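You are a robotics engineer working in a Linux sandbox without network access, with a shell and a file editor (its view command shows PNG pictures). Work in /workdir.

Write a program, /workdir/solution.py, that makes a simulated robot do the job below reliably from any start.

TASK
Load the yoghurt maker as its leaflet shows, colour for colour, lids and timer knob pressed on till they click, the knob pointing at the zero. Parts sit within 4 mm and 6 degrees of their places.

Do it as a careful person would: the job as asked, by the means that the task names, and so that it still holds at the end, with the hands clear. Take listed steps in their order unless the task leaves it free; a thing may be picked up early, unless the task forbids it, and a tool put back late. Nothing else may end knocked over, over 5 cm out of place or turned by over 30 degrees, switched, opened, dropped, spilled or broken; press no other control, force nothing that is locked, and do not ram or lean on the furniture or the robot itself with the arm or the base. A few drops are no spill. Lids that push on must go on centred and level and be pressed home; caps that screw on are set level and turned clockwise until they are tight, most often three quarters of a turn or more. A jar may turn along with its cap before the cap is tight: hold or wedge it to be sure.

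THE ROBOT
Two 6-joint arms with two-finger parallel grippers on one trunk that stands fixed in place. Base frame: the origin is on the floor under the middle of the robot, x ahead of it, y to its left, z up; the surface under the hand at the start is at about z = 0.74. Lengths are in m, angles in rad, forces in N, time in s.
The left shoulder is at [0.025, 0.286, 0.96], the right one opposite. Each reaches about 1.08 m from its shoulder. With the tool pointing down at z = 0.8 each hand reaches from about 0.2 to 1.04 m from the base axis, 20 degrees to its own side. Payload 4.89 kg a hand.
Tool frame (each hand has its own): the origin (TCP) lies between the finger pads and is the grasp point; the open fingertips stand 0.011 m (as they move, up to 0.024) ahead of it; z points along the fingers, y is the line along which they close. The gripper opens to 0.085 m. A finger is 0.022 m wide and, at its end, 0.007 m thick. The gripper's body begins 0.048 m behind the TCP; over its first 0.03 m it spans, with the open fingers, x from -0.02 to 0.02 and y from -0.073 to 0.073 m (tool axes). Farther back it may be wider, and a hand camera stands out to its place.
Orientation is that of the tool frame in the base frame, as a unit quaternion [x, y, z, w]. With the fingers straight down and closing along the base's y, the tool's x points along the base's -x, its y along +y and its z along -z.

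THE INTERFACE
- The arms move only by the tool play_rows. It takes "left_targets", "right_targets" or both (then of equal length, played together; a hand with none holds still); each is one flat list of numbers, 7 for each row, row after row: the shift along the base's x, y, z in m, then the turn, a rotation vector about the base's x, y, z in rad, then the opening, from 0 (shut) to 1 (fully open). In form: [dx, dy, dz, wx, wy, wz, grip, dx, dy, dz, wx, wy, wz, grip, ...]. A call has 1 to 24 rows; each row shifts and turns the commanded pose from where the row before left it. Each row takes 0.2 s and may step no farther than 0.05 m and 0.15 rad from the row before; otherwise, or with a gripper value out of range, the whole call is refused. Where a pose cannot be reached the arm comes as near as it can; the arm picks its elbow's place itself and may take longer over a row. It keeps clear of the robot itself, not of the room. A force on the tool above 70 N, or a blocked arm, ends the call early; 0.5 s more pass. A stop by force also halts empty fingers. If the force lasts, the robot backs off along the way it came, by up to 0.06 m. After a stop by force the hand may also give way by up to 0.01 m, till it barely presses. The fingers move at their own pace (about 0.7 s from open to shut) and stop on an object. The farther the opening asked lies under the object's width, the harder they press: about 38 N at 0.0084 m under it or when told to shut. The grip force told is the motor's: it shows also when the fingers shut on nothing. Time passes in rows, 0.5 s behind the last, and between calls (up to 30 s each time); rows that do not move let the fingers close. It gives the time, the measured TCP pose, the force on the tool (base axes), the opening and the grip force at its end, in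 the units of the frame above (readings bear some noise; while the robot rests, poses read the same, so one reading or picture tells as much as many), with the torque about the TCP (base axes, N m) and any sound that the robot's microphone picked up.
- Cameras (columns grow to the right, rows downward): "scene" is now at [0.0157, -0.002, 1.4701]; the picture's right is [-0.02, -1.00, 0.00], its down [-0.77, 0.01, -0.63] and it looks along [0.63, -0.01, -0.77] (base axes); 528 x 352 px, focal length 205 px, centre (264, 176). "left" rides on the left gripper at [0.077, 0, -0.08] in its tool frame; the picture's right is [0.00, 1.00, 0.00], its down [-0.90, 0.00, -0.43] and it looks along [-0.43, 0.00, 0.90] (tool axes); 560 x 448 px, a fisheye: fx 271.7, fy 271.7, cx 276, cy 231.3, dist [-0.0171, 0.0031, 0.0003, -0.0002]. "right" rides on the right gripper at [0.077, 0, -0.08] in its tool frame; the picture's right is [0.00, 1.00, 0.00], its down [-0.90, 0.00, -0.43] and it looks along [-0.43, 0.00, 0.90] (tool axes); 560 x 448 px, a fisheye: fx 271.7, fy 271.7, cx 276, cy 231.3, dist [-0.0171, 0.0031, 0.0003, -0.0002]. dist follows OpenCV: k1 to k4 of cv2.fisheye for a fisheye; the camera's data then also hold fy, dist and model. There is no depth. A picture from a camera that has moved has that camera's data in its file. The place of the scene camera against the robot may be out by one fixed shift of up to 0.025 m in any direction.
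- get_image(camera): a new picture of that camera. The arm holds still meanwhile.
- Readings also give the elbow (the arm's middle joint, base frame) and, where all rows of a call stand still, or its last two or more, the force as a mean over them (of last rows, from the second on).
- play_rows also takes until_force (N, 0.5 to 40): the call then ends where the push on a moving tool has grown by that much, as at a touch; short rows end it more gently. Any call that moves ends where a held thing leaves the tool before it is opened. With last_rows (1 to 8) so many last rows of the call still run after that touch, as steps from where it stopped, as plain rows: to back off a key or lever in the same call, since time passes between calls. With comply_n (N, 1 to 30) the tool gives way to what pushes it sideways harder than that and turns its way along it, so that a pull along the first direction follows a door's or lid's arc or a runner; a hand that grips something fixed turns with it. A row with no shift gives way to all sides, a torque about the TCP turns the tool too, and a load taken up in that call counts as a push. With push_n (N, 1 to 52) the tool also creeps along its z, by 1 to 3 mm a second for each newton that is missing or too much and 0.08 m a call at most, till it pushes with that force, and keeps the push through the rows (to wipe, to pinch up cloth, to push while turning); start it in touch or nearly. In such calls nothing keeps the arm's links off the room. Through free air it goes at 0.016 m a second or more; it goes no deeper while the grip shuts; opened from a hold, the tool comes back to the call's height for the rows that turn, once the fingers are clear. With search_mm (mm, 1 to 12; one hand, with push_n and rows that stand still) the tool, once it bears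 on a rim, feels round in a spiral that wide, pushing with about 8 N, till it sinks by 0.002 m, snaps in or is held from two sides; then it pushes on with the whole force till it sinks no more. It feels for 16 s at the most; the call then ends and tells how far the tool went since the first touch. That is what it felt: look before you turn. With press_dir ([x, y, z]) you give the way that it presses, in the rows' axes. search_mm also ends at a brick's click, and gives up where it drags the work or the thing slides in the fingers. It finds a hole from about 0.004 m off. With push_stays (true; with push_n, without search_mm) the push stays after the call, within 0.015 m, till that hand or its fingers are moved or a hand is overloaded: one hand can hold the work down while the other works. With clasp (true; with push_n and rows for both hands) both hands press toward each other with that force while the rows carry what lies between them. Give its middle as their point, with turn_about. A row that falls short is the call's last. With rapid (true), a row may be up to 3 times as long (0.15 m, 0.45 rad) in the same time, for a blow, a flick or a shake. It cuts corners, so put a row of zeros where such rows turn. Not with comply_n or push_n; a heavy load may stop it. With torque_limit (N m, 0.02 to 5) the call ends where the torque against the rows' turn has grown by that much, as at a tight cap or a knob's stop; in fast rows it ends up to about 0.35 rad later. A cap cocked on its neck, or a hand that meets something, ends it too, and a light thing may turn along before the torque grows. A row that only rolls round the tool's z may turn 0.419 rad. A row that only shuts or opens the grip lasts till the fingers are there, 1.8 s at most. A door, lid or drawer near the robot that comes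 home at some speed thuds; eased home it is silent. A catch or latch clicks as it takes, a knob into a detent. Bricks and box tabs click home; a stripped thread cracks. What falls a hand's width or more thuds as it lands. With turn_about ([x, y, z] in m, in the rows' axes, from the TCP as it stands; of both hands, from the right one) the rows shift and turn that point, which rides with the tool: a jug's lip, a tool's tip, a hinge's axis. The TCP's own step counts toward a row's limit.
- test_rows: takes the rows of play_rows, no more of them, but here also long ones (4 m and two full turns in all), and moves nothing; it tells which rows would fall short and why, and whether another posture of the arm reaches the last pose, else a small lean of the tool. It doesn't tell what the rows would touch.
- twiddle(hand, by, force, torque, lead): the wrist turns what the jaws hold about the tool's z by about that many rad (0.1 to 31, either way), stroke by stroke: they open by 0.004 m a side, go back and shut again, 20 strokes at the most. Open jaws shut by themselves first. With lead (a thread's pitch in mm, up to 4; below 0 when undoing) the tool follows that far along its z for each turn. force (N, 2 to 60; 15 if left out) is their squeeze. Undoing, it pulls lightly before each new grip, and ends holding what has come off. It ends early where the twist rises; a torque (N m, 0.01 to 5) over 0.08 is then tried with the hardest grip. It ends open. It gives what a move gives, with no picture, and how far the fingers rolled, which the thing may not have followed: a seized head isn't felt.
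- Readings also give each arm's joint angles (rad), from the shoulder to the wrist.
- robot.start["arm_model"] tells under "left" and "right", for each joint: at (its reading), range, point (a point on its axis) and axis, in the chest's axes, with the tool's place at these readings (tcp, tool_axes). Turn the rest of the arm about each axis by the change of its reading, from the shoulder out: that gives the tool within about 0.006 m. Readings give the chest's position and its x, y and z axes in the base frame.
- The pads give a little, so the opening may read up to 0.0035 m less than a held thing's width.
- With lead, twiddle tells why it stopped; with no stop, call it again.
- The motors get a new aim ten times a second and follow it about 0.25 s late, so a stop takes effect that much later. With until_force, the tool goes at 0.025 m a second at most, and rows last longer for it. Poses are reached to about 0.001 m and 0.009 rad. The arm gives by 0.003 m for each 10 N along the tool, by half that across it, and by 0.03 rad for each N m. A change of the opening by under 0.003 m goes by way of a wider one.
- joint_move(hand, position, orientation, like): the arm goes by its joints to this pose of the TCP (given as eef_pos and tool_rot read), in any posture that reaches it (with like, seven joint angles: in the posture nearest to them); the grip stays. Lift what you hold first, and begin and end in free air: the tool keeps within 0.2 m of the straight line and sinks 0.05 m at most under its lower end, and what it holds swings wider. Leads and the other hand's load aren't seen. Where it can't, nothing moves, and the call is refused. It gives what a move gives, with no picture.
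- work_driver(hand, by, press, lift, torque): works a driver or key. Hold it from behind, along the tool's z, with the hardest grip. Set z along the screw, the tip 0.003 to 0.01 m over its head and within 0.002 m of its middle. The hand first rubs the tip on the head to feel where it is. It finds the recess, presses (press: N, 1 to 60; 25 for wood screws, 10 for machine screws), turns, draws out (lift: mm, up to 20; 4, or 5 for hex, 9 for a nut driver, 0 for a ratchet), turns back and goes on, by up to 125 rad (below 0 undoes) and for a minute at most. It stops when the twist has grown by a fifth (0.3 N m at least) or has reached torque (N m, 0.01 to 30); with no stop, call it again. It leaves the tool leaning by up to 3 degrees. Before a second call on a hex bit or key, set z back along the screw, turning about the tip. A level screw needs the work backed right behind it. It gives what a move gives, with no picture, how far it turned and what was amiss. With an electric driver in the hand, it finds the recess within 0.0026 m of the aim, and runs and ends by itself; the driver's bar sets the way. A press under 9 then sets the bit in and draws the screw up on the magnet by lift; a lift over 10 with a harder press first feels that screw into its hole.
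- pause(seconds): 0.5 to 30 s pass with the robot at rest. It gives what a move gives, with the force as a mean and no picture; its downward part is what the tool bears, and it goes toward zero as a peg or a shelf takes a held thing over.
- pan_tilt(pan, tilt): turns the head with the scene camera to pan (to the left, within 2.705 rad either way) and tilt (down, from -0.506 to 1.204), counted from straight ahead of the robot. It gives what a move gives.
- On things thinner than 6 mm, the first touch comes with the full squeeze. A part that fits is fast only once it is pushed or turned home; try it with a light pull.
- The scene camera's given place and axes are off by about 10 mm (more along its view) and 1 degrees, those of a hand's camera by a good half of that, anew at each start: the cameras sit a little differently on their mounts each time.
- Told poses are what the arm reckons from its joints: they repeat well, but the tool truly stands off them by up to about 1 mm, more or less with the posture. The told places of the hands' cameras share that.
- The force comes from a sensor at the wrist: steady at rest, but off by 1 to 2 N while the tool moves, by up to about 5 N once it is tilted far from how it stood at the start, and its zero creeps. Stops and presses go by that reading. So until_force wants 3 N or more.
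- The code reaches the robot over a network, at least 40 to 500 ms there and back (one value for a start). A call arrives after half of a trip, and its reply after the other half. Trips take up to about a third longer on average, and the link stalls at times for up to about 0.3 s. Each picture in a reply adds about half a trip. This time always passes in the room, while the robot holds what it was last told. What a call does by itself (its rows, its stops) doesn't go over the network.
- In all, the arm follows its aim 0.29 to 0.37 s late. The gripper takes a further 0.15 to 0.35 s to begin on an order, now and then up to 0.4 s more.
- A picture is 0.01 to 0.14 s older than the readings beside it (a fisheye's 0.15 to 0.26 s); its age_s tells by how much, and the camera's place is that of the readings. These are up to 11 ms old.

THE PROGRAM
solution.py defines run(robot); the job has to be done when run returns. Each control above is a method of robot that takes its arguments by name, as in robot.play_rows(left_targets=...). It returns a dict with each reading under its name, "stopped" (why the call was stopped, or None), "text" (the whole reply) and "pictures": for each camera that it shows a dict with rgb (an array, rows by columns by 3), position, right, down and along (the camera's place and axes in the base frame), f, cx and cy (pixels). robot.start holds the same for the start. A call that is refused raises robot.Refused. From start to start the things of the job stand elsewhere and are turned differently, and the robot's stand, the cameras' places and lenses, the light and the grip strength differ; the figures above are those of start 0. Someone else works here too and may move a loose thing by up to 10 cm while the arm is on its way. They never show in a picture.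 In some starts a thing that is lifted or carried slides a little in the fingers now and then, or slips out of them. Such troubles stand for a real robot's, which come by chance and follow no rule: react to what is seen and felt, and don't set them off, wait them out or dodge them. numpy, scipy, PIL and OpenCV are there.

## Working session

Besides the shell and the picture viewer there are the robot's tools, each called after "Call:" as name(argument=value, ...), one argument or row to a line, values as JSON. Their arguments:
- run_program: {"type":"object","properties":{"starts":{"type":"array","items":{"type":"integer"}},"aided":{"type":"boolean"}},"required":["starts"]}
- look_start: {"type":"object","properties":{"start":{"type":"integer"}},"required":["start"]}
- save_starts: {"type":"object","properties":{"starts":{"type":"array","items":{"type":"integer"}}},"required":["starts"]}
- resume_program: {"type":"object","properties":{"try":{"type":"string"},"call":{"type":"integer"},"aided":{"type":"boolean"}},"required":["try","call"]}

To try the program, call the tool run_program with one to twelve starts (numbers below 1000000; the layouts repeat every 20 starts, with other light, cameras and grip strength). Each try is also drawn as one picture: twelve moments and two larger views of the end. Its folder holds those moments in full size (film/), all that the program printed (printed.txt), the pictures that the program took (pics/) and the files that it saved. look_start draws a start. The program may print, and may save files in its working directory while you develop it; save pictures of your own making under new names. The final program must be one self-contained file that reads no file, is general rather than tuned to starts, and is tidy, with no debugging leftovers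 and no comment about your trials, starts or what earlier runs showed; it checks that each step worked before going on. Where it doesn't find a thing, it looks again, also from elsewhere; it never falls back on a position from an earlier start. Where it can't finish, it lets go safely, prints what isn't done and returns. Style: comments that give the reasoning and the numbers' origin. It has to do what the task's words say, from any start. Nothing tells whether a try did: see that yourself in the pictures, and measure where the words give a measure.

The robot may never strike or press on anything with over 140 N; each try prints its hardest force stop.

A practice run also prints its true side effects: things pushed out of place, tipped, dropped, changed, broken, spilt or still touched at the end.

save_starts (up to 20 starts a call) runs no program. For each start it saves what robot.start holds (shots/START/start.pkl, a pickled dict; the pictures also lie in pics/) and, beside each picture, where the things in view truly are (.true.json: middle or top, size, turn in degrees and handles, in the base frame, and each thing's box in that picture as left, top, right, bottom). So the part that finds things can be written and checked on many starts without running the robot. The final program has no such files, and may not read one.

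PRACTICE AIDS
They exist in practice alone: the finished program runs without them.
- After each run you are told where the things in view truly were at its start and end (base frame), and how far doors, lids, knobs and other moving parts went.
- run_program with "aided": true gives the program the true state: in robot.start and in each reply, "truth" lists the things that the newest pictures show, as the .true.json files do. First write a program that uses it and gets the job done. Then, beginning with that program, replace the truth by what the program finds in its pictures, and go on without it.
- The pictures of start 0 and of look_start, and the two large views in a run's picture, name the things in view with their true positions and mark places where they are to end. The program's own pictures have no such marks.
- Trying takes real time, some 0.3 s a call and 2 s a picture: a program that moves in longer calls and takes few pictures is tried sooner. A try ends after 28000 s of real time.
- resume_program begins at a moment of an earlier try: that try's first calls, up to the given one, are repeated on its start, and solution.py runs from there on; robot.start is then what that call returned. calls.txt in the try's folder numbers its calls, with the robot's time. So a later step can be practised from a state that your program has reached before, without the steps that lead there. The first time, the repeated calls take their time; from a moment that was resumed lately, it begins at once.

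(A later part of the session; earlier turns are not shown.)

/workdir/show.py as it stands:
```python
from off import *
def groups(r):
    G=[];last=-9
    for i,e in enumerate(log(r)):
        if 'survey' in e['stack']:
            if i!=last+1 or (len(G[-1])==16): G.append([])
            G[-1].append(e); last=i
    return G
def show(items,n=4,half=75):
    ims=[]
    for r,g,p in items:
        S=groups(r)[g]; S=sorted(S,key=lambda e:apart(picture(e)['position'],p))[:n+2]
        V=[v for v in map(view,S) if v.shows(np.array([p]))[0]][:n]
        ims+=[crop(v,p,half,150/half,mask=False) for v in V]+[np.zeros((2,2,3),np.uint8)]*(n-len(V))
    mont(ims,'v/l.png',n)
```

```bash
cd /workdir; ls; wc -l sol.py devtail.py resume.py mkresume.py; cat build.py; cat resume.py; cat mkresume.py
```

```text
ba0.py
build.py
devtail.py
drop.py
ev1.py
ev2.py
ev3.py
ev4.py
ev5.py
ev6.py
ev7.py
ev8.py
fal.py
flip.py
knobt.py
lib0.py
m1.py
m2.py
m3.py
mkresume.py
mont.py
off.py
pics
resume.py
runs
shots
show.py
sol.py
sol_v1.py
sol_v2.py
solution.py
st.py
start0
t1.py
t10.py
t11.py
t12.py
t13.py
t14.py
t15.py
t16.py
t2.py
t3.py
t4.py
t5.py
t6.py
t7.py
t8.py
t9.py
truthlib.py
v
vis0.py
 1101 sol.py
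  103 devtail.py
   16 resume.py
   25 mkresume.py
 1245 total
import sys
s=open('sol.py').read(); m=sys.argv[1]
if m!='final': s+=open('devtail.py').read()
for f in sys.argv[2:]: s+=open(f).read()
open('solution.py','w').write(s)

ST={'maker': ('yoghurt maker', [0.5838654398534776, 0.06062062215274648, 0.74], 5.4994483105412995, ''), 'back': ('yoghurt maker', [0.5836805874669858, 0.06031800103261232, 0.74], 5.497826305130563, ''), 'bounds': [[-0.31221847846961115, -0.15958958879785684], [0.3230015029238368, 0.27050689288171786]], 'done': [0, 1, 3, 4, 12], 'loose': [('pot', [0.46830969323559907, 0.3407083572569218, 0.74], 0.0, 'white'), ('pot', [0.42391951759099, 0.17895202785147393, 0.74], 0.0, 'white'), ('pot', [0.4803475547257288, 0.19568664780851722, 0.74], 0.0, 'pink'), ('pot', [0.5849529437321022, 0.35047233584698584, 0.74], 0.0, 'brown'), ('lid', [0.8274633450348147, -0.09392348267860354, 0.74], 0.0, 'blue'), ('lid', [0.6308378923926765, -0.17056240407380313, 0.74], 0.0, 'blue'), ('lid', [0.7481252538126365, -0.029614019226833967, 0.74], 0.0, 'brown'), ('lid', [0.6508741345924355, -0.10165133981018293, 0.74], 0.0, 'red')], 'active': 'left', 'cal': {'left': ([-0.00031151868571515317, 0.0007322592127930548, 0.005425825690342937, 0.0038319762191144392, -0.000555877492580863, -0.00396528499809383], [0.05061320960521698, -0.057885145768523216]), 'right': ([-0.004194215896052365, 0.0008111878460787283, -0.006424535369872213, 0.0028706743280460245, -0.0001934567369002675, 0.004957967407911959], [0.009629938751459122, -0.028415599837899208])}}
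ONLY=(13,)
KN={k.name:k for k in (POT,LID,KNOB,HOOD,MAKER)}
def unplain(p): return p and Thing(KN[p[0]],np.array(p[1]),p[2],p[3])
_init=Arm.__init__
def init(s,robot,side):
    robot.start.setdefault('arm_model',{'left':{'point':[[0.06,0.42,0]]},'right':{'point':[[0.06,-0.42,0]]}}); _init(s,robot,side)
Arm.__init__=init
def setup(job):
    def begin():
        job.maker=unplain(ST['maker']); job.backdrop=replace(unplain(ST['back']),kind=BACKDROP); job.bounds=[np.array(b) for b in ST['bounds']]
        job.done=[STEPS[i] for i in ST['done']]; job.loose=[unplain(p) for p in ST['loose']]; job.active=job.left if ST['active']=='left' else job.right
        for a in job.arms: a.mount,a.cast=map(np.array,ST['cal'][a.side])
    job.begin=begin; do=job.do
    job.do=lambda step: do(step) if STEPS.index(step) in ONLY and step not in job.done else None
from show import *
r,g=sys.argv[1].split(':'); S=groups(r)[int(g)]; L=log(r)
e0=[e for e in L if e['stack'][0] in('pick','rescue')][0]; b=replace(unplain(e0['maker']),kind=BACKDROP)
local=[b.local(p) for t in (unplain(e0['maker']),*map(unplain,e0['loose'])) for p in t.shell()]
cal={c:[e for e in L if e['cam']==c][-1] for c in('left','right')}
st=dict(maker=S[0]['maker'],back=e0['maker'],bounds=[np.min(local,0)[:2].tolist(),np.max(local,0)[:2].tolist()],done=S[0]['done'],loose=S[0]['loose'],active=S[0]['cam'],
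  cal={c:(e['mount'].tolist(),e['cast'].tolist()) for c,e in cal.items()})
open('resume.py','w').write(f'''
ST={st!r}
ONLY={sys.argv[2]}
KN={{k.name:k for k in (POT,LID,KNOB,HOOD,MAKER)}}
def unplain(p): return p and Thing(KN[p[0]],np.array(p[1]),p[2],p[3])
_init=Arm.__init__
def init(s,robot,side):
    robot.start.setdefault('arm_model',{{'left':{{'point':[[0.06,0.42,0]]}},'right':{{'point':[[0.06,-0.42,0]]}}}}); _init(s,robot,side)
Arm.__init__=init
def setup(job):
    def begin():
        job.maker=unplain(ST['maker']); job.backdrop=replace(unplain(ST['back']),kind=BACKDROP); job.bounds=[np.array(b) for b in ST['bounds']]
        job.done=[STEPS[i] for i in ST['done']]; job.loose=[unplain(p) for p in ST['loose']]; job.active=job.left if ST['active']=='left' else job.right
        for a in job.arms: a.mount,a.cast=map(np.array,ST['cal'][a.side])
    job.begin=begin; do=job.do
    job.do=lambda step: do(step) if STEPS.index(step) in ONLY and step not in job.done else None
''')
print(rundir(r).split('/')[-1],S[0]['n']-1)
```

```bash
cd /workdir; sed -n 1,420p sol.py
```

```text
"""Load the yoghurt maker: six pots, their lids, the timer knob and the hood."""
from dataclasses import dataclass, replace
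from itertools import product

import cv2
import numpy as np
from scipy.ndimage import map_coordinates, maximum_filter, maximum_filter1d
from scipy.optimize import least_squares, linear_sum_assignment
from scipy.spatial.transform import Rotation

TABLE = 0.74
UP = np.array([0.0, 0.0, 1.0])


class Trouble(Exception):
    """A step did not go as planned."""


def wrap(angle):
    return (angle + np.pi) % (2 * np.pi) - np.pi


def spin(yaw):
    c, s = np.cos(yaw), np.sin(yaw)
    return np.array([[c, -s, 0.0], [s, c, 0.0], [0.0, 0.0, 1.0]])


def around(yaw, span, step):
    return yaw + np.radians(np.arange(-span, span + step / 2, step))


def unit(vectors):
    return vectors / (np.linalg.norm(vectors, axis=-1, keepdims=True) + 1e-12)


def apart(a, b):
    return np.hypot(a[0] - b[0], a[1] - b[1])


# ------------------------------------------------------------------ the parts

ALWAYS, NEAR, FAR = 0, 1, -1


def ring(radius, z, side=ALWAYS, x=0.0, y=0.0, count=48):
    """A level circle, as rows of point, outward normal and the side from which it shows."""
    return np.array([[x + radius * np.cos(a), y + radius * np.sin(a), z, np.cos(a), np.sin(a), 0, side]
                     for a in np.linspace(0, 2 * np.pi, count, endpoint=False)])


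def frame(half_x, half_y, z, side=ALWAYS, y=0.0, step=0.005):
    """A level rectangle, in the same form."""
    xs, ys = (np.linspace(-half, half, round(2 * half / step) + 2)[1:-1] for half in (half_x, half_y))
    return np.array([[t, y + k * half_y, z, 0, k, 0, side] for k in (-1, 1) for t in xs]
                    + [[k * half_x, y + t, z, k, 0, 0, side] for k in (-1, 1) for t in ys])


def contour(*profile):
    """A round body's contour, as rows of point and direction, from pairs of radius and height."""
    rows = [(0, k * radius, z, 0, 0, 1) for radius, z in profile[1:-1] for k in (-1, 1)]
    for (radius, z), k in ((profile[0], 1), (profile[-1], -1)):
        rows += [(k * radius * np.cos(a), radius * np.sin(a), z, -k * np.sin(a), np.cos(a), 0) for a in around(0, 60, 30)]
    return np.array(rows)


@dataclass(frozen=True, eq=False)
class Kind:
    name: str
    outline: np.ndarray
    blocks: list
    width: float = 0.0
    tips: float = 0.0
    slack: float = 0.0
    tints: dict = None
    contour: np.ndarray = None

    @property
    def height(self):
        return max(block[-1] for block in self.blocks)

    @property
    def thickness(self):
        return min(self.width, self.height)


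WELLS = [(0.072 * column, 0.036 * row) for row in (1, -1) for column in (-1, 0, 1)]
SHAFT = (0.056, -0.114)
TRAY, CONSOLE, WELL_FLOOR = 0.042, 0.030, 0.020

MAKER = Kind('yoghurt maker',
             np.vstack([ring(0.026, TRAY, x=x, y=y, count=36) for x, y in WELLS]
                       + [frame(0.1116, 0.0756, TRAY), frame(0.1212, 0.025, 0.0286, y=-0.1143)]),
             [(0, -0.027, 0.122, 0.113, 0, CONSOLE), (0, 0, 0.112, 0.076, 0, TRAY)])
POT = Kind('pot', ring(0.020, 0.0625), [(0, 0, 0, 0, 0.025, 0.066)], width=0.050, tips=0.032, slack=0.3,
           tints={'pink': (0.30, 0.07), 'brown': (0.28, -0.11), 'white': (0.02, -0.04)},
           contour=contour((0.022, -0.029), *((0.0228, z) for z in (-0.022, -0.011, 0, 0.012)),
                           *((0.020, z) for z in (0.024, 0.027, 0.030))))
LID = Kind('lid', np.vstack([ring(0.0257, 0.0136, FAR), ring(0.0254, 0.0001, NEAR)]),
           [(0, 0, 0, 0, 0.026, 0.014)], width=0.052, tips=0.003, slack=1.15,
           tints={'red': (0.87, 0.04), 'brown': (0.23, -0.02), 'blue': (-0.29, 0.46)},
           contour=contour(*((0.0256, z) for z in (-0.007, 0, 0.007))))
KNOB = Kind('knob', np.vstack([ring(0.0154, 0.0172), ring(0.0158, 0.0005, NEAR)]),
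            [(0, 0, 0, 0, 0.016, 0.018)], width=0.032, tips=0.003, slack=0.8, tints={'': (-0.05, 0.08)},
            contour=contour(*((0.0156, z) for z in (-0.009, 0, 0.008))))
HOOD = Kind('hood', np.vstack([frame(0.0243, 0.0075, 0.0987, step=0.002), frame(0.1156, 0.0796, 0.077, FAR, step=0.008)]),
            [(0, 0, 0.116, 0.08, 0, 0.08), (0, 0, 0.025, 0.008, 0, 0.1)], width=0.016, tips=0.084, slack=0.1, tints={'': (0, 0)},
            contour=contour(*((0.009, z) for z in np.linspace(-0.025, 0.025, 7))))
BACKDROP = Kind('leaflets', np.zeros((0, 7)),
                [(x, 0.9 + 0.5 * rise, half, 0.585, 0, rise + 0.04)
                 for x, half in ((0, 0.245), (0.8, 0.4)) for rise in np.arange(0, 0.25, 0.04)]
                + [(1.0, 0, 0.45, 0.5, 0, 0.06)])


@dataclass(frozen=True, eq=False)
class Thing:
    kind: Kind
    at: np.ndarray
    yaw: float = 0.0
    colour: str = ''

    def __str__(self):
        return f'{self.colour} {self.kind.name}'.strip()

    def point(self, x, y, z):
        return self.at + spin(self.yaw) @ [x, y, z]

    def local(self, point):
        return (point - self.at) @ spin(self.yaw)

    def edges(self):
        turn = spin(self.yaw).T
        return self.at + self.kind.outline[:, :3] @ turn, self.kind.outline[:, 3:6] @ turn

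    def blocks(self):
        return [(*self.point(x, y, 0)[:2], self.yaw, half_x, half_y, radius, self.at[2] + top)
                for x, y, half_x, half_y, radius, top in self.kind.blocks]

    def shell(self):
        """Points round the thing's foot and top."""
        x, y, half_x, half_y, radius, top = self.kind.blocks[0]
        rims = [ring(radius, z, count=16) if radius else frame(half_x, half_y, z, step=0.012) for z in (0, top)]
        return self.point(x, y, 0) + np.vstack(rims)[:, :3] @ spin(self.yaw).T


@dataclass(frozen=True, eq=False)
class Fallen:
    """A part that does not stand upright on the table."""
    part: Thing
    middle: np.ndarray
    axis: np.ndarray

    def bulk(self):
        """An upright thing that encloses the part however it is turned."""
        kind = self.part.kind
        if kind is HOOD:
            return Thing(HOOD, np.array([*self.middle[:2], TABLE]), np.arctan2(self.axis[1], self.axis[0]))
        radius = np.hypot(kind.width, kind.height) / 2
        return replace(self.part, kind=replace(kind, blocks=[(0, 0, 0, 0, radius, 2 * radius)]), at=self.middle - radius * UP)


def distances(points, things):
    """How far each point is beside, and how far above, each block of the things."""
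    x, y, yaw, half_x, half_y, radius, top = np.array([b for t in things for b in t.blocks()]).T
    dx, dy = points[:, :1] - x, points[:, 1:2] - y
    u = np.abs(dx * np.cos(yaw) + dy * np.sin(yaw)) - half_x
    v = np.abs(dy * np.cos(yaw) - dx * np.sin(yaw)) - half_y
    beside = np.hypot(np.maximum(u, 0), np.maximum(v, 0)) + np.minimum(np.maximum(u, v), 0) - radius
    return beside, points[:, 2:3] - top


# ------------------------------------------------------------------ seeing

def at_pixels(image, pixels):
    column, row = np.moveaxis(np.rint(pixels).astype(int), -1, 0)
    return image[np.clip(row, 0, image.shape[0] - 1), np.clip(column, 0, image.shape[1] - 1)]


class View:
    """A picture with its camera's geometry."""

    def __init__(self, picture, mount=np.zeros(6), cast=np.zeros(2)):
        self.cast = cast
        self.rgb = cv2.GaussianBlur(picture['rgb'].astype(np.float32) / 255, (0, 0), 0.7)
        self.lab = cv2.cvtColor(self.rgb, cv2.COLOR_RGB2Lab)
        self.told_at = np.array(picture['position'], float)
        self.told_axes = Rotation.from_matrix(np.array([picture[k] for k in ('right', 'down', 'along')]).T)
        self.focal = np.array([picture['f'], picture.get('fy', picture['f'])])
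        self.centre = np.array([picture['cx'], picture['cy']])
        self.fisheye = picture.get('dist')
        rows, columns = self.rgb.shape[:2]
        v, u = np.mgrid[:rows, :columns]
        self.clear = np.pad(np.ones((rows - 8, columns - 8), np.uint8), 4)
        if self.fisheye is not None:
            self.clear[np.hypot(u - columns / 2, v - rows / 2) > columns / 2 - 10] = 0
        self.remount(mount)

    def remount(self, mount):
        self.at = self.told_at + self.told_axes.apply(mount[:3])
        self.axes = (self.told_axes * Rotation.from_rotvec(mount[3:])).as_matrix()

    def project(self, points):
        q = (points - self.at) @ self.axes
        if self.fisheye is None:
            return q[..., :2] / np.maximum(q[..., 2:], 1e-3) * self.focal + self.centre
        off = np.hypot(q[..., 0], q[..., 1]) + 1e-12
        angle = np.arctan2(off, q[..., 2])
        bent = angle * np.polyval([*self.fisheye[::-1], 1], np.minimum(angle, 1.5) ** 2)
        return q[..., :2] * (bent / off)[..., None] * self.focal + self.centre

    def cover(self, points):
        """Rule out the part of the picture that a body with these corners hides."""
        hull = cv2.convexHull(self.project(points).astype(np.int32))
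        cv2.fillConvexPoly(self.clear, hull, 0)
        cv2.polylines(self.clear, [hull], True, 0, 7)

    def shows(self, points, others=()):
        u, v = np.moveaxis(self.project(points), -1, 0)
        shown = map_coordinates(self.clear, [v, u], order=0) > 0
        if others:
            sight = (self.at - points) / (self.at[2] - points[:, 2:])
            for rise in (0.004, 0.012, 0.022, 0.033, 0.046, 0.06):
                shown &= (np.maximum(*distances(points + rise * sight, others)) > 0.002).all(1)
        return shown

    def sample(self, image, pixels):
        return np.stack([map_coordinates(image[..., c], [pixels[..., 1], pixels[..., 0]], order=1)
                         for c in range(3)], -1)

    def tints(self, rgb):
        """The logarithms of red and of blue over green."""
        return np.log((rgb[..., ::2] + 0.01) / (rgb[..., 1:2] + 0.01)) - self.cast

    def likeness(self, part, pixels):
        tints = self.tints(at_pixels(self.rgb, pixels))
        return np.maximum(1 - np.linalg.norm(tints - part.kind.tints[part.colour], axis=-1) / 0.25, 0)

    def contour_scores(self, part, middles, axes, blur, soft):
        dy, dx = np.gradient(cv2.GaussianBlur(self.lab, (0, 0), blur), axis=(0, 1))
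        field = self.clear * ((dx + 1j * dy) ** 2).sum(-1) / ((dx * dx + dy * dy).sum(-1) + soft ** 2)
        sight = self.at - middles
        side = unit(np.cross(axes, sight))
        front = np.cross(side, axes) * np.sign((sight * axes).sum(1, keepdims=True))
        frames = np.stack([front, side, axes], 1)
        points = middles[:, None] + part.kind.contour[:, :3] @ frames
        pixels = self.project(points)
        along = (self.project(points + 1e-4 * part.kind.contour[:, 3:] @ frames) - pixels) @ [1, 1j]
        length = np.abs(along) + 1e-9
        edges = -(at_pixels(field, pixels) * along.conj() ** 2 / length).real.sum(1) / length.sum(1)
        inside = 0.65 * pixels + 0.35 * pixels.mean(1, keepdims=True)
        return edges * np.sqrt(self.likeness(part, inside).mean(1))

    def edge_map(self, grid):
        pixels = self.project(grid).astype(np.float32)
        lab = cv2.GaussianBlur(cv2.remap(self.lab, pixels, None, cv2.INTER_LINEAR), (0, 0), 0.8)
        shown = cv2.erode(cv2.remap(self.clear, pixels, None, cv2.INTER_NEAREST), np.ones((3, 3)))
        dy, dx = np.gradient(lab, axis=(0, 1))
        weight = shown / ((dx * dx + dy * dy).sum(-1) + 2.0 ** 2)
        return np.dstack([(dx * dx - dy * dy).sum(-1) * weight, 2 * (dx * dy).sum(-1) * weight, shown])

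    def find_edges(self, points, normals, reach):
        pixels = self.project(points)
        along = self.project(points + 1e-4 * np.cross(normals, UP)) - pixels
        along /= np.linalg.norm(along, axis=1, keepdims=True)
        across = along[:, ::-1] * [1, -1]
        steps = np.arange(-reach - 0.75, reach + 0.76, 0.25)
        line = pixels[:, None] + across[:, None] * steps[:, None]
        profile = np.mean([self.sample(self.lab, line + k * along[:, None]) for k in (-1, 0, 1)], 0)
        slope = np.linalg.norm((profile[:, 4:] - profile[:, :-4]) * [1, 1.5, 1.5], axis=-1)
        best = slope.argmax(1)
        inner = np.clip(best, 1, slope.shape[1] - 2)
        before, peak, after = (slope[np.arange(len(best)), inner + k] for k in (-1, 0, 1))
        offset = steps[2:-2][inner] + 0.125 * (before - after) / (before - 2 * peak + after - 1e-9)
        weight = np.where(best == inner, np.minimum(peak / 4, 1), 0)
        return pixels + across * np.clip(offset, -reach, reach)[:, None], across, weight


def search(views, kind, middle, span, yaws=(0.0,), cell=0.002, least=0.4):
    """Places within span of middle where the kind's outline matches, best first, with scores."""
    outline = kind.outline
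    half, spread = int(np.hypot(*outline[:, :2].T).max() / cell) + 2, int(span / cell)
    ticks = np.arange(-half - spread, half + spread + 1) * cell
    plane = np.dstack([*np.meshgrid(ticks, ticks), np.zeros((len(ticks),) * 2)]) + middle
    scores = np.zeros((len(yaws), 2 * spread + 1, 2 * spread + 1))
    for z in set(outline[:, 2]):
        total = sum(view.edge_map(plane + z * UP) for view in views)
        edges = (total[..., :2] / np.maximum(total[..., 2:], min(2, len(views)))).astype(np.float32)
        level = outline[outline[:, 2] == z]
        for score, yaw in zip(scores, yaws):
            column, row = (np.rint(level[:, :3] @ spin(yaw).T / cell).astype(int) + half).T[:2]
            twice = 2 * (np.arctan2(level[:, 4], level[:, 3]) + yaw)
            pattern = np.zeros((2 * half + 1, 2 * half + 1, 2), np.float32)
            np.add.at(pattern, (row, column), np.stack([np.cos(twice), np.sin(twice)], 1))
            score += cv2.matchTemplate(edges, pattern, cv2.TM_CCORR) / len(outline)
    top = scores.max(0)
    peaks = np.argwhere((top == maximum_filter(top, half)) & (top > least))
    found = [(top[r, c], Thing(kind, plane[r + half, c + half], yaws[scores[:, r, c].argmax()])) for r, c in peaks]
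    return sorted(found, key=lambda item: -item[0])


def nearest_first(views, thing):
    return sorted(views, key=lambda view: np.linalg.norm(view.at - thing.at))


def best(matches):
    if not matches:
        raise Trouble('the maker is not in sight')
    return max(matches, key=lambda match: match[0])[1]


class Trace:
    """The edges that one picture shows near a thing's outline."""

    def __init__(self, view, thing, reach, others=()):
        points, normals = thing.edges()
        sight = view.at - points
        distance = np.linalg.norm(sight, axis=1)
        right_side = thing.kind.outline[:, 6] * ((sight * normals).sum(1) / distance - 0.02) >= 0
        self.view, self.shown = view, right_side & view.shows(points, others)
        self.zoom = max(1, 0.18 / np.median(distance))
        self.pixels, self.across, self.weight = view.find_edges(
            points[self.shown], normals[self.shown], reach * self.zoom)

    def misses(self, thing):
        pixels = self.view.project(thing.edges()[0][self.shown])
        return ((pixels - self.pixels) * self.across).sum(1) * self.weight / self.zoom

    def hits(self, thing):
        return self.weight[np.abs(self.misses(thing)) < 0.8 * self.weight].sum()


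def agreement(traces, thing):
    shown = sum(trace.shown.sum() for trace in traces)
    return sum(trace.hits(thing) for trace in traces) / max(shown, 0.2 * len(thing.kind.outline))


def fit(views, thing, free='xy', others=()):
    """The thing moved to where its outline lies on the pictures' edges, and the share that does."""
    basis = np.eye(4)[['xyzr'.index(c) for c in free]] * [1e-3, 1e-3, 1e-3, 1e-2]

    def moved(change):
        step = change @ basis
        return replace(thing, at=thing.at + step[:3], yaw=thing.yaw + step[3])

    change = np.zeros(len(free))
    for reach in (3.5, 2.5, 2):
        traces = [Trace(view, moved(change), reach, others) for view in views]
        change = least_squares(lambda c: np.concatenate([t.misses(moved(c)) for t in traces] + [0.1 * c]),
                               change, loss='soft_l1', f_scale=0.3).x
    return moved(change), agreement(traces, moved(change))


def locate(view, thing, span, drops=(0.0,)):
    """The thing as the picture shows it within span of where it is thought to be, and the share that fits."""
    yaws = around(thing.yaw, 6, 1.5) if thing.kind is HOOD else (thing.yaw,)
    free = 'xy' + 'z' * (len(drops) > 1) + 'r' * (len(yaws) > 1)
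    fits = [fit([view], replace(rough, colour=thing.colour), free) for drop in drops
            for _, rough in search([view], thing.kind, thing.at - drop * UP, span, yaws, 0.001, 0.1)[:2]]
    return max(fits, key=lambda item: item[1], default=(thing, 0.0))


def calibrate(views, maker):
    """The camera's true seat on the hand, and the maker's place, from several pictures of the maker."""
    traces = []
    for view in views:
        for _, rough in search([view], MAKER, maker.at, 0.03, around(maker.yaw, 4, 2))[:1]:
            traces.append(Trace(view, fit([view], rough, 'xyzr')[0], 2.5))
    if len(traces) < 4:
        raise Trouble('the maker shows in too few pictures')

    def apply(state):
        for view in views:
            view.remount(state[:6] * 1e-3)
        return replace(maker, at=maker.at + [*state[6:8] * 1e-3, 0], yaw=maker.yaw + state[8] * 1e-3)

    def errors(state):
        placed = apply(state)
        return np.concatenate([trace.misses(placed) for trace in traces] + [0.05 * state[:6]])

    state = np.zeros(9)
    for _ in range(3):
        state = least_squares(errors, state, loss='soft_l1', f_scale=0.3).x
        placed = apply(state)
        traces = [Trace(trace.view, placed, 2) for trace in traces]
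    if agreement(traces, placed) < 0.5:
        raise Trouble('the pictures of the maker disagree')
    return state[:6] * 1e-3, placed


def tint(views, points, others=()):
    """A surface's colour, as the logarithms of red and of blue over green."""
    samples = [(view, at_pixels(view.rgb, view.project(points[view.shows(points, others)]))) for view in views]
    tints = np.vstack([view.tints(rgb) for view, rgb in samples])
    brightness = np.vstack([rgb for _, rgb in samples]).sum(1)
    return np.median(tints[brightness <= np.median(brightness)], 0) if len(tints) else np.zeros(2)


def over_views(views, points, rate):
    """The mean of rate(view, chosen) over the views that show each point from nearly above."""
    total, count = np.zeros((2, len(points)))
    for view in views:
        chosen = view.shows(points) & (apart(points.T, view.at) < 0.2)
        if chosen.any():
            total[chosen] += rate(view, chosen)
            count += chosen
    return total / np.maximum(count, 3)


def find_fallen(views, part, points, solids):
    """The part, lying any way round with its middle near one of the points, and its score."""
    def free(middles):
        gaps = [np.maximum(*distances(middles, [solid])).min(1) for solid in solids]
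        return np.min(gaps, 0) > part.kind.thickness / 2 - 0.005

    random, points = np.random.default_rng(0), points[free(points)]
    likeness = over_views(views, points, lambda view, chosen: view.likeness(part, view.project(points[chosen])))
    middles = np.repeat(points[np.argsort(-likeness)[:3000]], 30, 0)
    axes = unit(random.normal(size=middles.shape))
    for spread, blur, soft in ((0.001, 2, 1), (0.004, 1.5, 1.5), (0.0025, 1, 2), (0.0015, 0.5, 3), (0.001, 0.3, 4), (0.0005, 0.3, 4)):
        middles = middles + spread * random.normal(size=middles.shape)
        axes = unit(axes + spread / 0.025 * random.normal(size=axes.shape)) * random.choice([-1, 1], (len(axes), 1))
```

```bash
cd /workdir; sed -n 420,780p sol.py
```

```text
        axes = unit(axes + spread / 0.025 * random.normal(size=axes.shape)) * random.choice([-1, 1], (len(axes), 1))
        scores = free(middles) * over_views(views, middles, lambda view, chosen: view.contour_scores(
            part, middles[chosen], axes[chosen], blur, soft))
        fittest = np.repeat(np.argsort(-scores)[:300], 30)
        middles, axes = middles[fittest], axes[fittest]
    return Fallen(part, middles[0], axes[0] * (1 if part.kind is POT else np.sign(axes[0, 2]))), scores.max()


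def red_bar(view, knob):
    """The direction of the red bar on the knob's face, and how much redder than the face it is."""
    face = np.mgrid[-0.014:0.014:113j, -0.014:0.014:113j, :1].reshape(3, -1).T
    face = face[np.linalg.norm(face, axis=1) < 0.014]
    rgb = view.sample(view.rgb, view.project(knob.at + 0.0185 * UP + face))
    red = (rgb[:, 0] - rgb[:, 1]) / (rgb.sum(1) + 0.05)
    red -= np.median(red)
    strength = np.percentile(red, 98)
    weight = np.clip(red / max(strength, 1e-6) - 0.5, 0, 0.3) + 1e-9
    axis = np.linalg.eigh(np.cov(face.T, aweights=weight))[1][:, -1]
    axis *= np.sign(weight @ face @ axis)
    return np.arctan2(axis[1], axis[0]), strength


def overturned(views, thing, others):
    """Whether a lid shows its hollow, or the knob its bare underside."""
    if thing.kind not in (LID, KNOB):
        return False
    rim, middle = (thing.at + ring(share * thing.kind.width / 2, thing.kind.height)[:, :3] for share in (0.77, 0.27))
    views = [view for view in nearest_first(views, thing) if view.shows(rim, others).all()][:3]
    if not views:
        return False
    if thing.kind is KNOB:
        return max(red_bar(view, thing)[1] for view in views) < 0.05
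    shades = [np.divide(*(np.median(at_pixels(view.rgb, view.project(points)).sum(1)) for points in (rim, middle)))
              for view in views]
    return np.median(shades) < 0.93


# ------------------------------------------------------------------ moving

OPEN = 0.085
HOVER = 0.89
CLEAR = 0.022
ROLL = 2.98


@dataclass(frozen=True, eq=False)
class Pose:
    at: np.ndarray
    yaw: float
    lean: float = 0.0

    @property
    def axes(self):
        c, s = np.cos(self.lean), np.sin(self.lean)
        return spin(self.yaw) @ np.array([[-c, 0, s], [0, 1, 0], [-s, 0, -c]])

    def raised(self, by):
        return replace(self, at=self.at + by * UP)

    def at_height(self, z):
        return self.raised(z - self.at[2])


def glide(start, goal, stride, turn=0.12):
    swing = abs(goal.yaw - start.yaw) + abs(goal.lean - start.lean)
    count = int(max(np.linalg.norm(goal.at - start.at) / stride, swing / turn)) + 1
    return [Pose(start.at + t * (goal.at - start.at), start.yaw + t * (goal.yaw - start.yaw),
                 start.lean + t * (goal.lean - start.lean)) for t in np.arange(1, count + 1) / count]


def fingertip(gap):
    return np.sqrt(0.0575 ** 2 - (gap / 2 - 0.0057) ** 2) - 0.033


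def finger(gap, side):
    tip, inner = fingertip(gap), gap / 2
    sections = [(0.011, inner, tip), (0.011, inner + 0.007, tip), (0.011, inner + 0.014, tip - 0.008),
                (0.011, inner + 0.014, tip - 0.022), (0.011, inner, tip - 0.038),
                (0.014, inner + 0.018, tip - 0.038), (0.014, inner + 0.031, tip - 0.054),
                (0.02, inner + 0.033, -0.05), (0.02, inner, -0.05), (0.02, 0.073, -0.075)]
    return np.array([(k * x, side * y, z) for x, y, z in sections for k in (-1, 0, 1)])


HOUSING = np.array([(0, 0, z, 0.042) for z in (-0.11, -0.15, -0.19)]
                   + [(0.082, 0, -0.098, 0.024), (0.055, 0, -0.11, 0.02), (-0.04, 0, -0.1, 0.028)])


def holding_pose(thing, yaw, lean=0.0):
    """The hand's pose with the pads on the thing's sides."""
    ahead = spin(yaw)[:, 0]
    tips = thing.at + (thing.kind.tips + 0.011 * abs(np.sin(lean))) * UP + 0.007 * np.sin(lean) * ahead
    return Pose(tips - fingertip(thing.kind.width) * Pose(tips, yaw, lean).axes[:, 2], yaw, lean)


class Arm:
    def __init__(self, robot, side):
        self.robot, self.side, self.reply = robot, side, robot.start
        self.sign = 1 if side == 'left' else -1
        self.base = np.add(robot.start['chest position'], robot.start['arm_model'][side]['point'][0])
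        self.rest = Pose(np.array([0.38, 0.5 * self.sign, 1.1]), 0.0)
        self.gap = OPEN
        self.mount, self.cast = np.zeros(6), np.zeros(2)
        self.load, self.clicked = None, False
        self.aim = self.pose.at

    def reading(self, name):
        return self.reply[f'{self.side}_{name}']

    @property
    def pose(self):
        _, y, z = Rotation.from_quat(self.reading('tool_rot')).as_matrix().T
        yaw = np.arctan2(-y[0], y[1])
        return self.unwound(Pose(np.array(self.reading('eef_pos')), yaw, np.arctan2(z @ spin(yaw)[:, 0], -z[2])))

    def heading(self, pose):
        x, y, _ = pose.at - 0.242 * pose.axes[:, 2] - self.base
        return np.arctan2(y, x) + self.sign * np.arcsin(min(1, 0.134 / np.hypot(x, y)))

    def unwound(self, pose):
        heading = self.heading(pose)
        return replace(pose, yaw=heading + wrap(pose.yaw - heading))

    def within_roll(self, pose, limit=ROLL):
        for _ in range(4):
            heading = self.heading(pose)
            pose = replace(pose, yaw=heading + np.clip(pose.yaw - heading, -limit, limit))
        return pose

    def posture(self, pose):
        """Reach to spare, roll to spare, and the wrist as spheres."""
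        heading, z = self.heading(pose), pose.axes[:, 2]
        out, side, _ = spin(heading).T
        link = np.cross(z, side)
        link /= np.linalg.norm(link)
        wrist = pose.at - 0.242 * z
        bend = wrist - 0.1 * link
        span = np.hypot((bend - self.base) @ out, bend[2] - self.base[2])
        forearm = bend + self.sign * 0.134 * side
        centres = [wrist, bend, bend - 0.025 * link, (bend + forearm) / 2,
                   *(forearm + share * (self.base - forearm) for share in (0, 0.1, 0.2, 0.3))]
        fold = self.sign * z @ side
        reach = min(0.817 - span, span - 0.2, 0.2 * (0.58 - fold), 0.2 * (0.88 + fold))
        return reach, ROLL - abs(wrap(pose.yaw - heading)), np.c_[centres, [0.048] * len(centres)]

    def body(self, pose, gap, load=None):
        fingers = np.vstack([finger(gap, 1), finger(gap, -1)]) @ pose.axes.T + pose.at
        points = np.vstack([fingers, load.shell()]) if load else fingers
        return np.vstack([np.c_[points, np.zeros(len(points))], self.posture(pose)[2],
                          np.c_[HOUSING[:, :3] @ pose.axes.T + pose.at, HOUSING[:, 3]]])

    def headroom(self, pose):
        """How far the hand may sink before its housing or wrist comes within 12 mm of the table."""
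        z, radius = self.body(pose, OPEN)[:, 2:].T
        return (z - radius)[radius > 0].min() - TABLE - 0.012

    def hold(self, thing):
        pose = self.pose
        self.load = replace(thing, at=(thing.at - pose.at) @ spin(pose.yaw), yaw=thing.yaw - pose.yaw)

    def carried(self, pose=None):
        pose = pose or self.pose
        return self.load and replace(self.load, at=pose.at + spin(pose.yaw) @ self.load.at,
                                     yaw=pose.yaw + self.load.yaw)

    def delivering(self, target, yaw, lean):
        return Pose(target.at - spin(yaw) @ self.load.at, yaw, lean)

    def rows(self, poses):
        """The shifts and turns that lead through the poses."""
        places = [self.aim, *(pose.at for pose in poses)]
        axes = Rotation.from_matrix([Rotation.from_quat(self.reading('tool_rot')).as_matrix(), *(p.axes for p in poses)])
        return np.c_[np.diff(places, axis=0), (axes[1:] * axes[:-1].inv()).as_rotvec()]

    def send(self, control, rows, **options):
        flat = [float(value) for row in rows for value in (*row, self.gap / OPEN)]
        try:
            return control(**{f'{self.side}_targets': flat}, **options)
        except self.robot.Refused as refusal:
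            raise Trouble(f'a move of the {self.side} hand was refused: {refusal}') from refusal

    def passes(self, way):
        """Whether the robot finds the way in reach and clear of its own body."""
        rows = self.rows(way[::-(len(way) // 24 + 1)][::-1])
        return 'every row is in reach' in self.send(self.robot.test_rows, rows)['text']

    def play(self, rows, **options):
        self.reply = self.send(self.robot.play_rows, rows, **options)
        self.clicked |= 'snap' in self.reply['text']
        self.aim = self.aim + np.sum(rows, 0)[:3]
        stopped, error = self.reply['stopped'], self.pose.at - self.aim
        self.aim += error * (1 if stopped or np.linalg.norm(error) > 0.0016 else 0.2)
        if np.linalg.norm(error) > 0.015 and not stopped and 'push_n' not in options:
            raise Trouble(f'the {self.side} hand fell short')
        return stopped

    def follow(self, way, stride=0.04, **options):
        corners = [self.pose, *map(self.unwound, way)]
        rows = []
        for row in self.rows([pose for a, b in zip(corners, corners[1:]) for pose in glide(a, b, stride)]):
            parts = int(np.linalg.norm(row[3:]) / 0.149) + 1
            rows += [row / parts] * parts
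        rows.append(np.zeros(6))
        for first in range(0, len(rows), 24):
            if self.play(rows[first:first + 24], **options):
                return self.reply['stopped']

    def move(self, *way, **options):
        stopped = self.follow(way, **options)
        if stopped:
            raise Trouble(f'the {self.side} hand was stopped: {stopped}')

    def grip(self, gap):
        self.gap = float(np.clip(gap, 0, OPEN))
        self.play([np.zeros(6)])

    def lifted_way(self, corners, things):
        way = [corners[0]] + [self.within_roll(p) for a, b in zip(corners, corners[1:]) for p in glide(a, b, 0.02)]
        floor = TABLE + CLEAR - self.load.at[2] if self.load else HOVER
        heights = []
        for pose in way:
            body = self.body(pose, self.reading('finger_gap'), self.carried(pose))
            beside, above = (d - body[:, 3:] for d in distances(body, things))
            heights.append(max(floor, pose.at[2] + np.max(CLEAR - above[beside < 0.013], initial=-1)))
        heights = maximum_filter1d(heights, 3)
        if not self.load:
            heights = np.maximum(heights, [pose.at[2] for pose in way])
        return [pose.at_height(z) for pose, z in zip(way, heights)]

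    def travel(self, goal, things, over_table=None):
        start, goal = self.pose, self.unwound(goal)
        middle, line = (start.at + goal.at) / 2, goal.at - start.at
        hub = self.base + (middle - self.base) * min(1, 0.6 / apart(middle, self.base))
        hub[2], lean = middle[2], np.clip(0, *sorted([start.lean, goal.lean]))
        vias = [(), (Pose(hub, start.yaw, lean), Pose(hub, goal.yaw, lean))]
        if self.load:
            aside = np.cross(line, UP) / (np.hypot(*line[:2]) + 1e-9)
            lanes = [(start.at + a * line + offset * aside, start.at + b * line + offset * aside)
                     for offset in (-0.12, -0.08, -0.04, 0.04, 0.08, 0.12) for a, b in ((0, 0.6), (0.2, 0.8), (0.4, 1))]
            vias += [(replace(start, at=a), replace(goal, at=b)) for a, b in lanes if over_table(a) and over_table(b)]
        ways = [self.lifted_way([start, *via, goal], things) + [goal] for via in vias]
        spare = min(0.001, self.posture(start)[0] - 0.002)
        lowest = min(pose.at[2] for way in ways for pose in way)
        for way in sorted(ways, key=lambda poses: sum(pose.at[2] - lowest + 0.015 for pose in poses)):
            if all(self.posture(pose)[0] > spare for pose in way) and self.passes(way):
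                return self.move(*way, stride=0.03 if self.load else 0.045)
        raise Trouble(f'the {self.side} hand has no clear way')

    def look(self):
        view = View(self.robot.get_image(camera=self.side)['pictures'][self.side], self.mount, self.cast)
        pose, gap = self.pose, self.reading('finger_gap')
        for side in (1, -1):
            corners = finger(gap, side)
            view.cover(corners[:18] @ pose.axes.T + pose.at)
            view.cover(np.vstack([corners[12:], [0.02, 0, -0.07]]) @ pose.axes.T + pose.at)
        return view


# ------------------------------------------------------------------ the job

STEPS = [Thing(kind, np.array([*well, z]), colour=colour)
         for row in (WELLS[:3], WELLS[3:])
         for kind, z in ((POT, WELL_FLOOR), (LID, WELL_FLOOR + 0.056))
         for well, colour in zip(row, kind.tints)]
STEPS += [Thing(KNOB, np.array([*SHAFT, CONSOLE]), np.pi), Thing(HOOD, np.array([0, 0, WELL_FLOOR]))]
VIEWPOINTS = [((0.06, -0.04), (0.24, -0.05), (0.22, 0.12), (0.04, 0.12)),
              ((0.15, 0.2), (0.32, 0.15), (0.34, 0.0), (0.15, -0.13))]
ENTRY = {POT: 0.022, LID: 0.011, KNOB: 0.012, HOOD: 0.07}
YAWS = np.radians(np.arange(-180, 180, 5))
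LEANS = np.radians([0, 10, -10, 18, -18, -26, -34, -42, -48, -54])
TIGHT, ROOMY = 0.008, 0.014


class Job:
    def __init__(self, robot):
        self.robot = robot
        self.arms = self.left, self.right = Arm(robot, 'left'), Arm(robot, 'right')
        self.active = None
        self.maker = self.backdrop = self.bounds = self.origin = None
        self.loose, self.fallen, self.done = [], [], []

    def place_of(self, step):
        return replace(step, at=self.maker.point(*step.at), yaw=self.maker.yaw + step.yaw)

    def things(self, *but):
        return [self.maker, self.backdrop, *map(self.place_of, self.done),
                *(thing for thing in self.loose if thing not in but),
                *(fallen.bulk() for fallen in self.fallen if fallen not in but)]

    def use(self, arm):
        if self.active not in (None, arm):
            self.active.travel(self.active.rest, self.things())
        self.active = arm

    def look_from(self, arm, x, y, height, turn=0.0):
        self.use(arm)
        yaw = self.maker.yaw + turn
        pose = Pose(self.maker.point(x, y, height - 0.08) + 0.077 * spin(yaw)[:, 0], yaw)
        while arm.posture(pose)[0] < 0.015 and apart(pose.at, arm.base) > 0.5:
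            pose = replace(pose, at=pose.at + 0.01 * (arm.base - pose.at) * [1, 1, 0])
        arm.travel(arm.within_roll(arm.unwound(pose), 2.8), self.things())
        return arm.look()

    def begin(self):
        views = [View(picture) for picture in self.robot.start['pictures'].values()]
        for arm in self.arms:
            arm.move(arm.pose.at_height(1.1), arm.rest)
        for pan in (0.0, 0.4, -0.4):
            self.robot.pan_tilt(pan=pan, tilt=0.885)
            views.append(View(self.robot.get_image(camera='scene')['pictures']['scene']))
            try:
                return self.measure_maker(views)
            except Trouble as trouble:
                print(f'Looking again: {trouble}')
                self.use(None)
                views = []
        raise Trouble('the maker is not in sight')

    def measure_maker(self, overviews):
        self.maker = best([match for view in overviews for match in search(
            [view], MAKER, [0.6, 0, TABLE], 0.35, np.radians(np.arange(0, 360, 4)), 0.004)])
        self.backdrop = replace(self.maker, kind=BACKDROP)
        for arm in self.arms:
            views = [self.look_from(arm, 0, -0.03, 0.32)]
            self.maker = best(search(views, MAKER, self.maker.at, 0.08, around(self.maker.yaw, 8, 2)))
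            views += [self.look_from(arm, *spot) for spot in (
                (0.04, 0.0, 0.24, 1.2), (0.0, -0.04, 0.24, 2.4), (-0.05, -0.02, 0.3, 1.6),
                (-0.04, 0.02, 0.24, -0.6), (0.05, -0.03, 0.28, -1.5), (0.0, 0.03, 0.24, -2.4))]
            arm.mount, self.maker = calibrate(views, self.maker)
            console = self.maker.point(0, SHAFT[1], 0) + frame(0.11, 0.018, CONSOLE)[:, :3] @ spin(self.maker.yaw).T
            arm.cast += tint(views, console)
        self.backdrop = replace(self.maker, kind=BACKDROP)

    def survey(self):
        views = []
        for spots in VIEWPOINTS:
            for arm in sorted(self.arms, key=lambda a: a is not self.active):
                arm.grip(OPEN)
                views += [self.look_from(arm, -arm.sign * x, y, 0.31) for x, y in spots]
            self.recognise(views)
            if not self.missing():
                break
        if self.bounds is None:
            local = [self.backdrop.local(point) for thing in (self.maker, *self.loose) for point in thing.shell()]
            self.bounds = np.min(local, 0)[:2], np.max(local, 0)[:2]
        for part in self.missing():
            self.look_for(part, views)

    def missing(self):
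        wanted = [step for step in STEPS if step not in self.done]
        for thing in self.loose + [fallen.part for fallen in self.fallen]:
            wanted.remove(next(step for step in wanted if str(step) == str(thing)))
        return wanted

    def look_for(self, part, views):
        (left, front), (right, back) = self.bounds[0] - 0.03, self.bounds[1] + 0.03
        lowest = HOOD.tips if part.kind is HOOD else part.kind.thickness / 2
        points = np.mgrid[left:right:0.007, front:back:0.007, lowest:lowest + 0.12:0.007].reshape(3, -1).T
        points = self.backdrop.at + points @ spin(self.backdrop.yaw).T
        sunk = TRAY - WELL_FLOOR if part.kind in (POT, LID) else 0
        solids = [replace(self.maker, at=self.maker.at - sunk * UP), *self.things()[1:]]
        for view, twin in product(views, solids):
```

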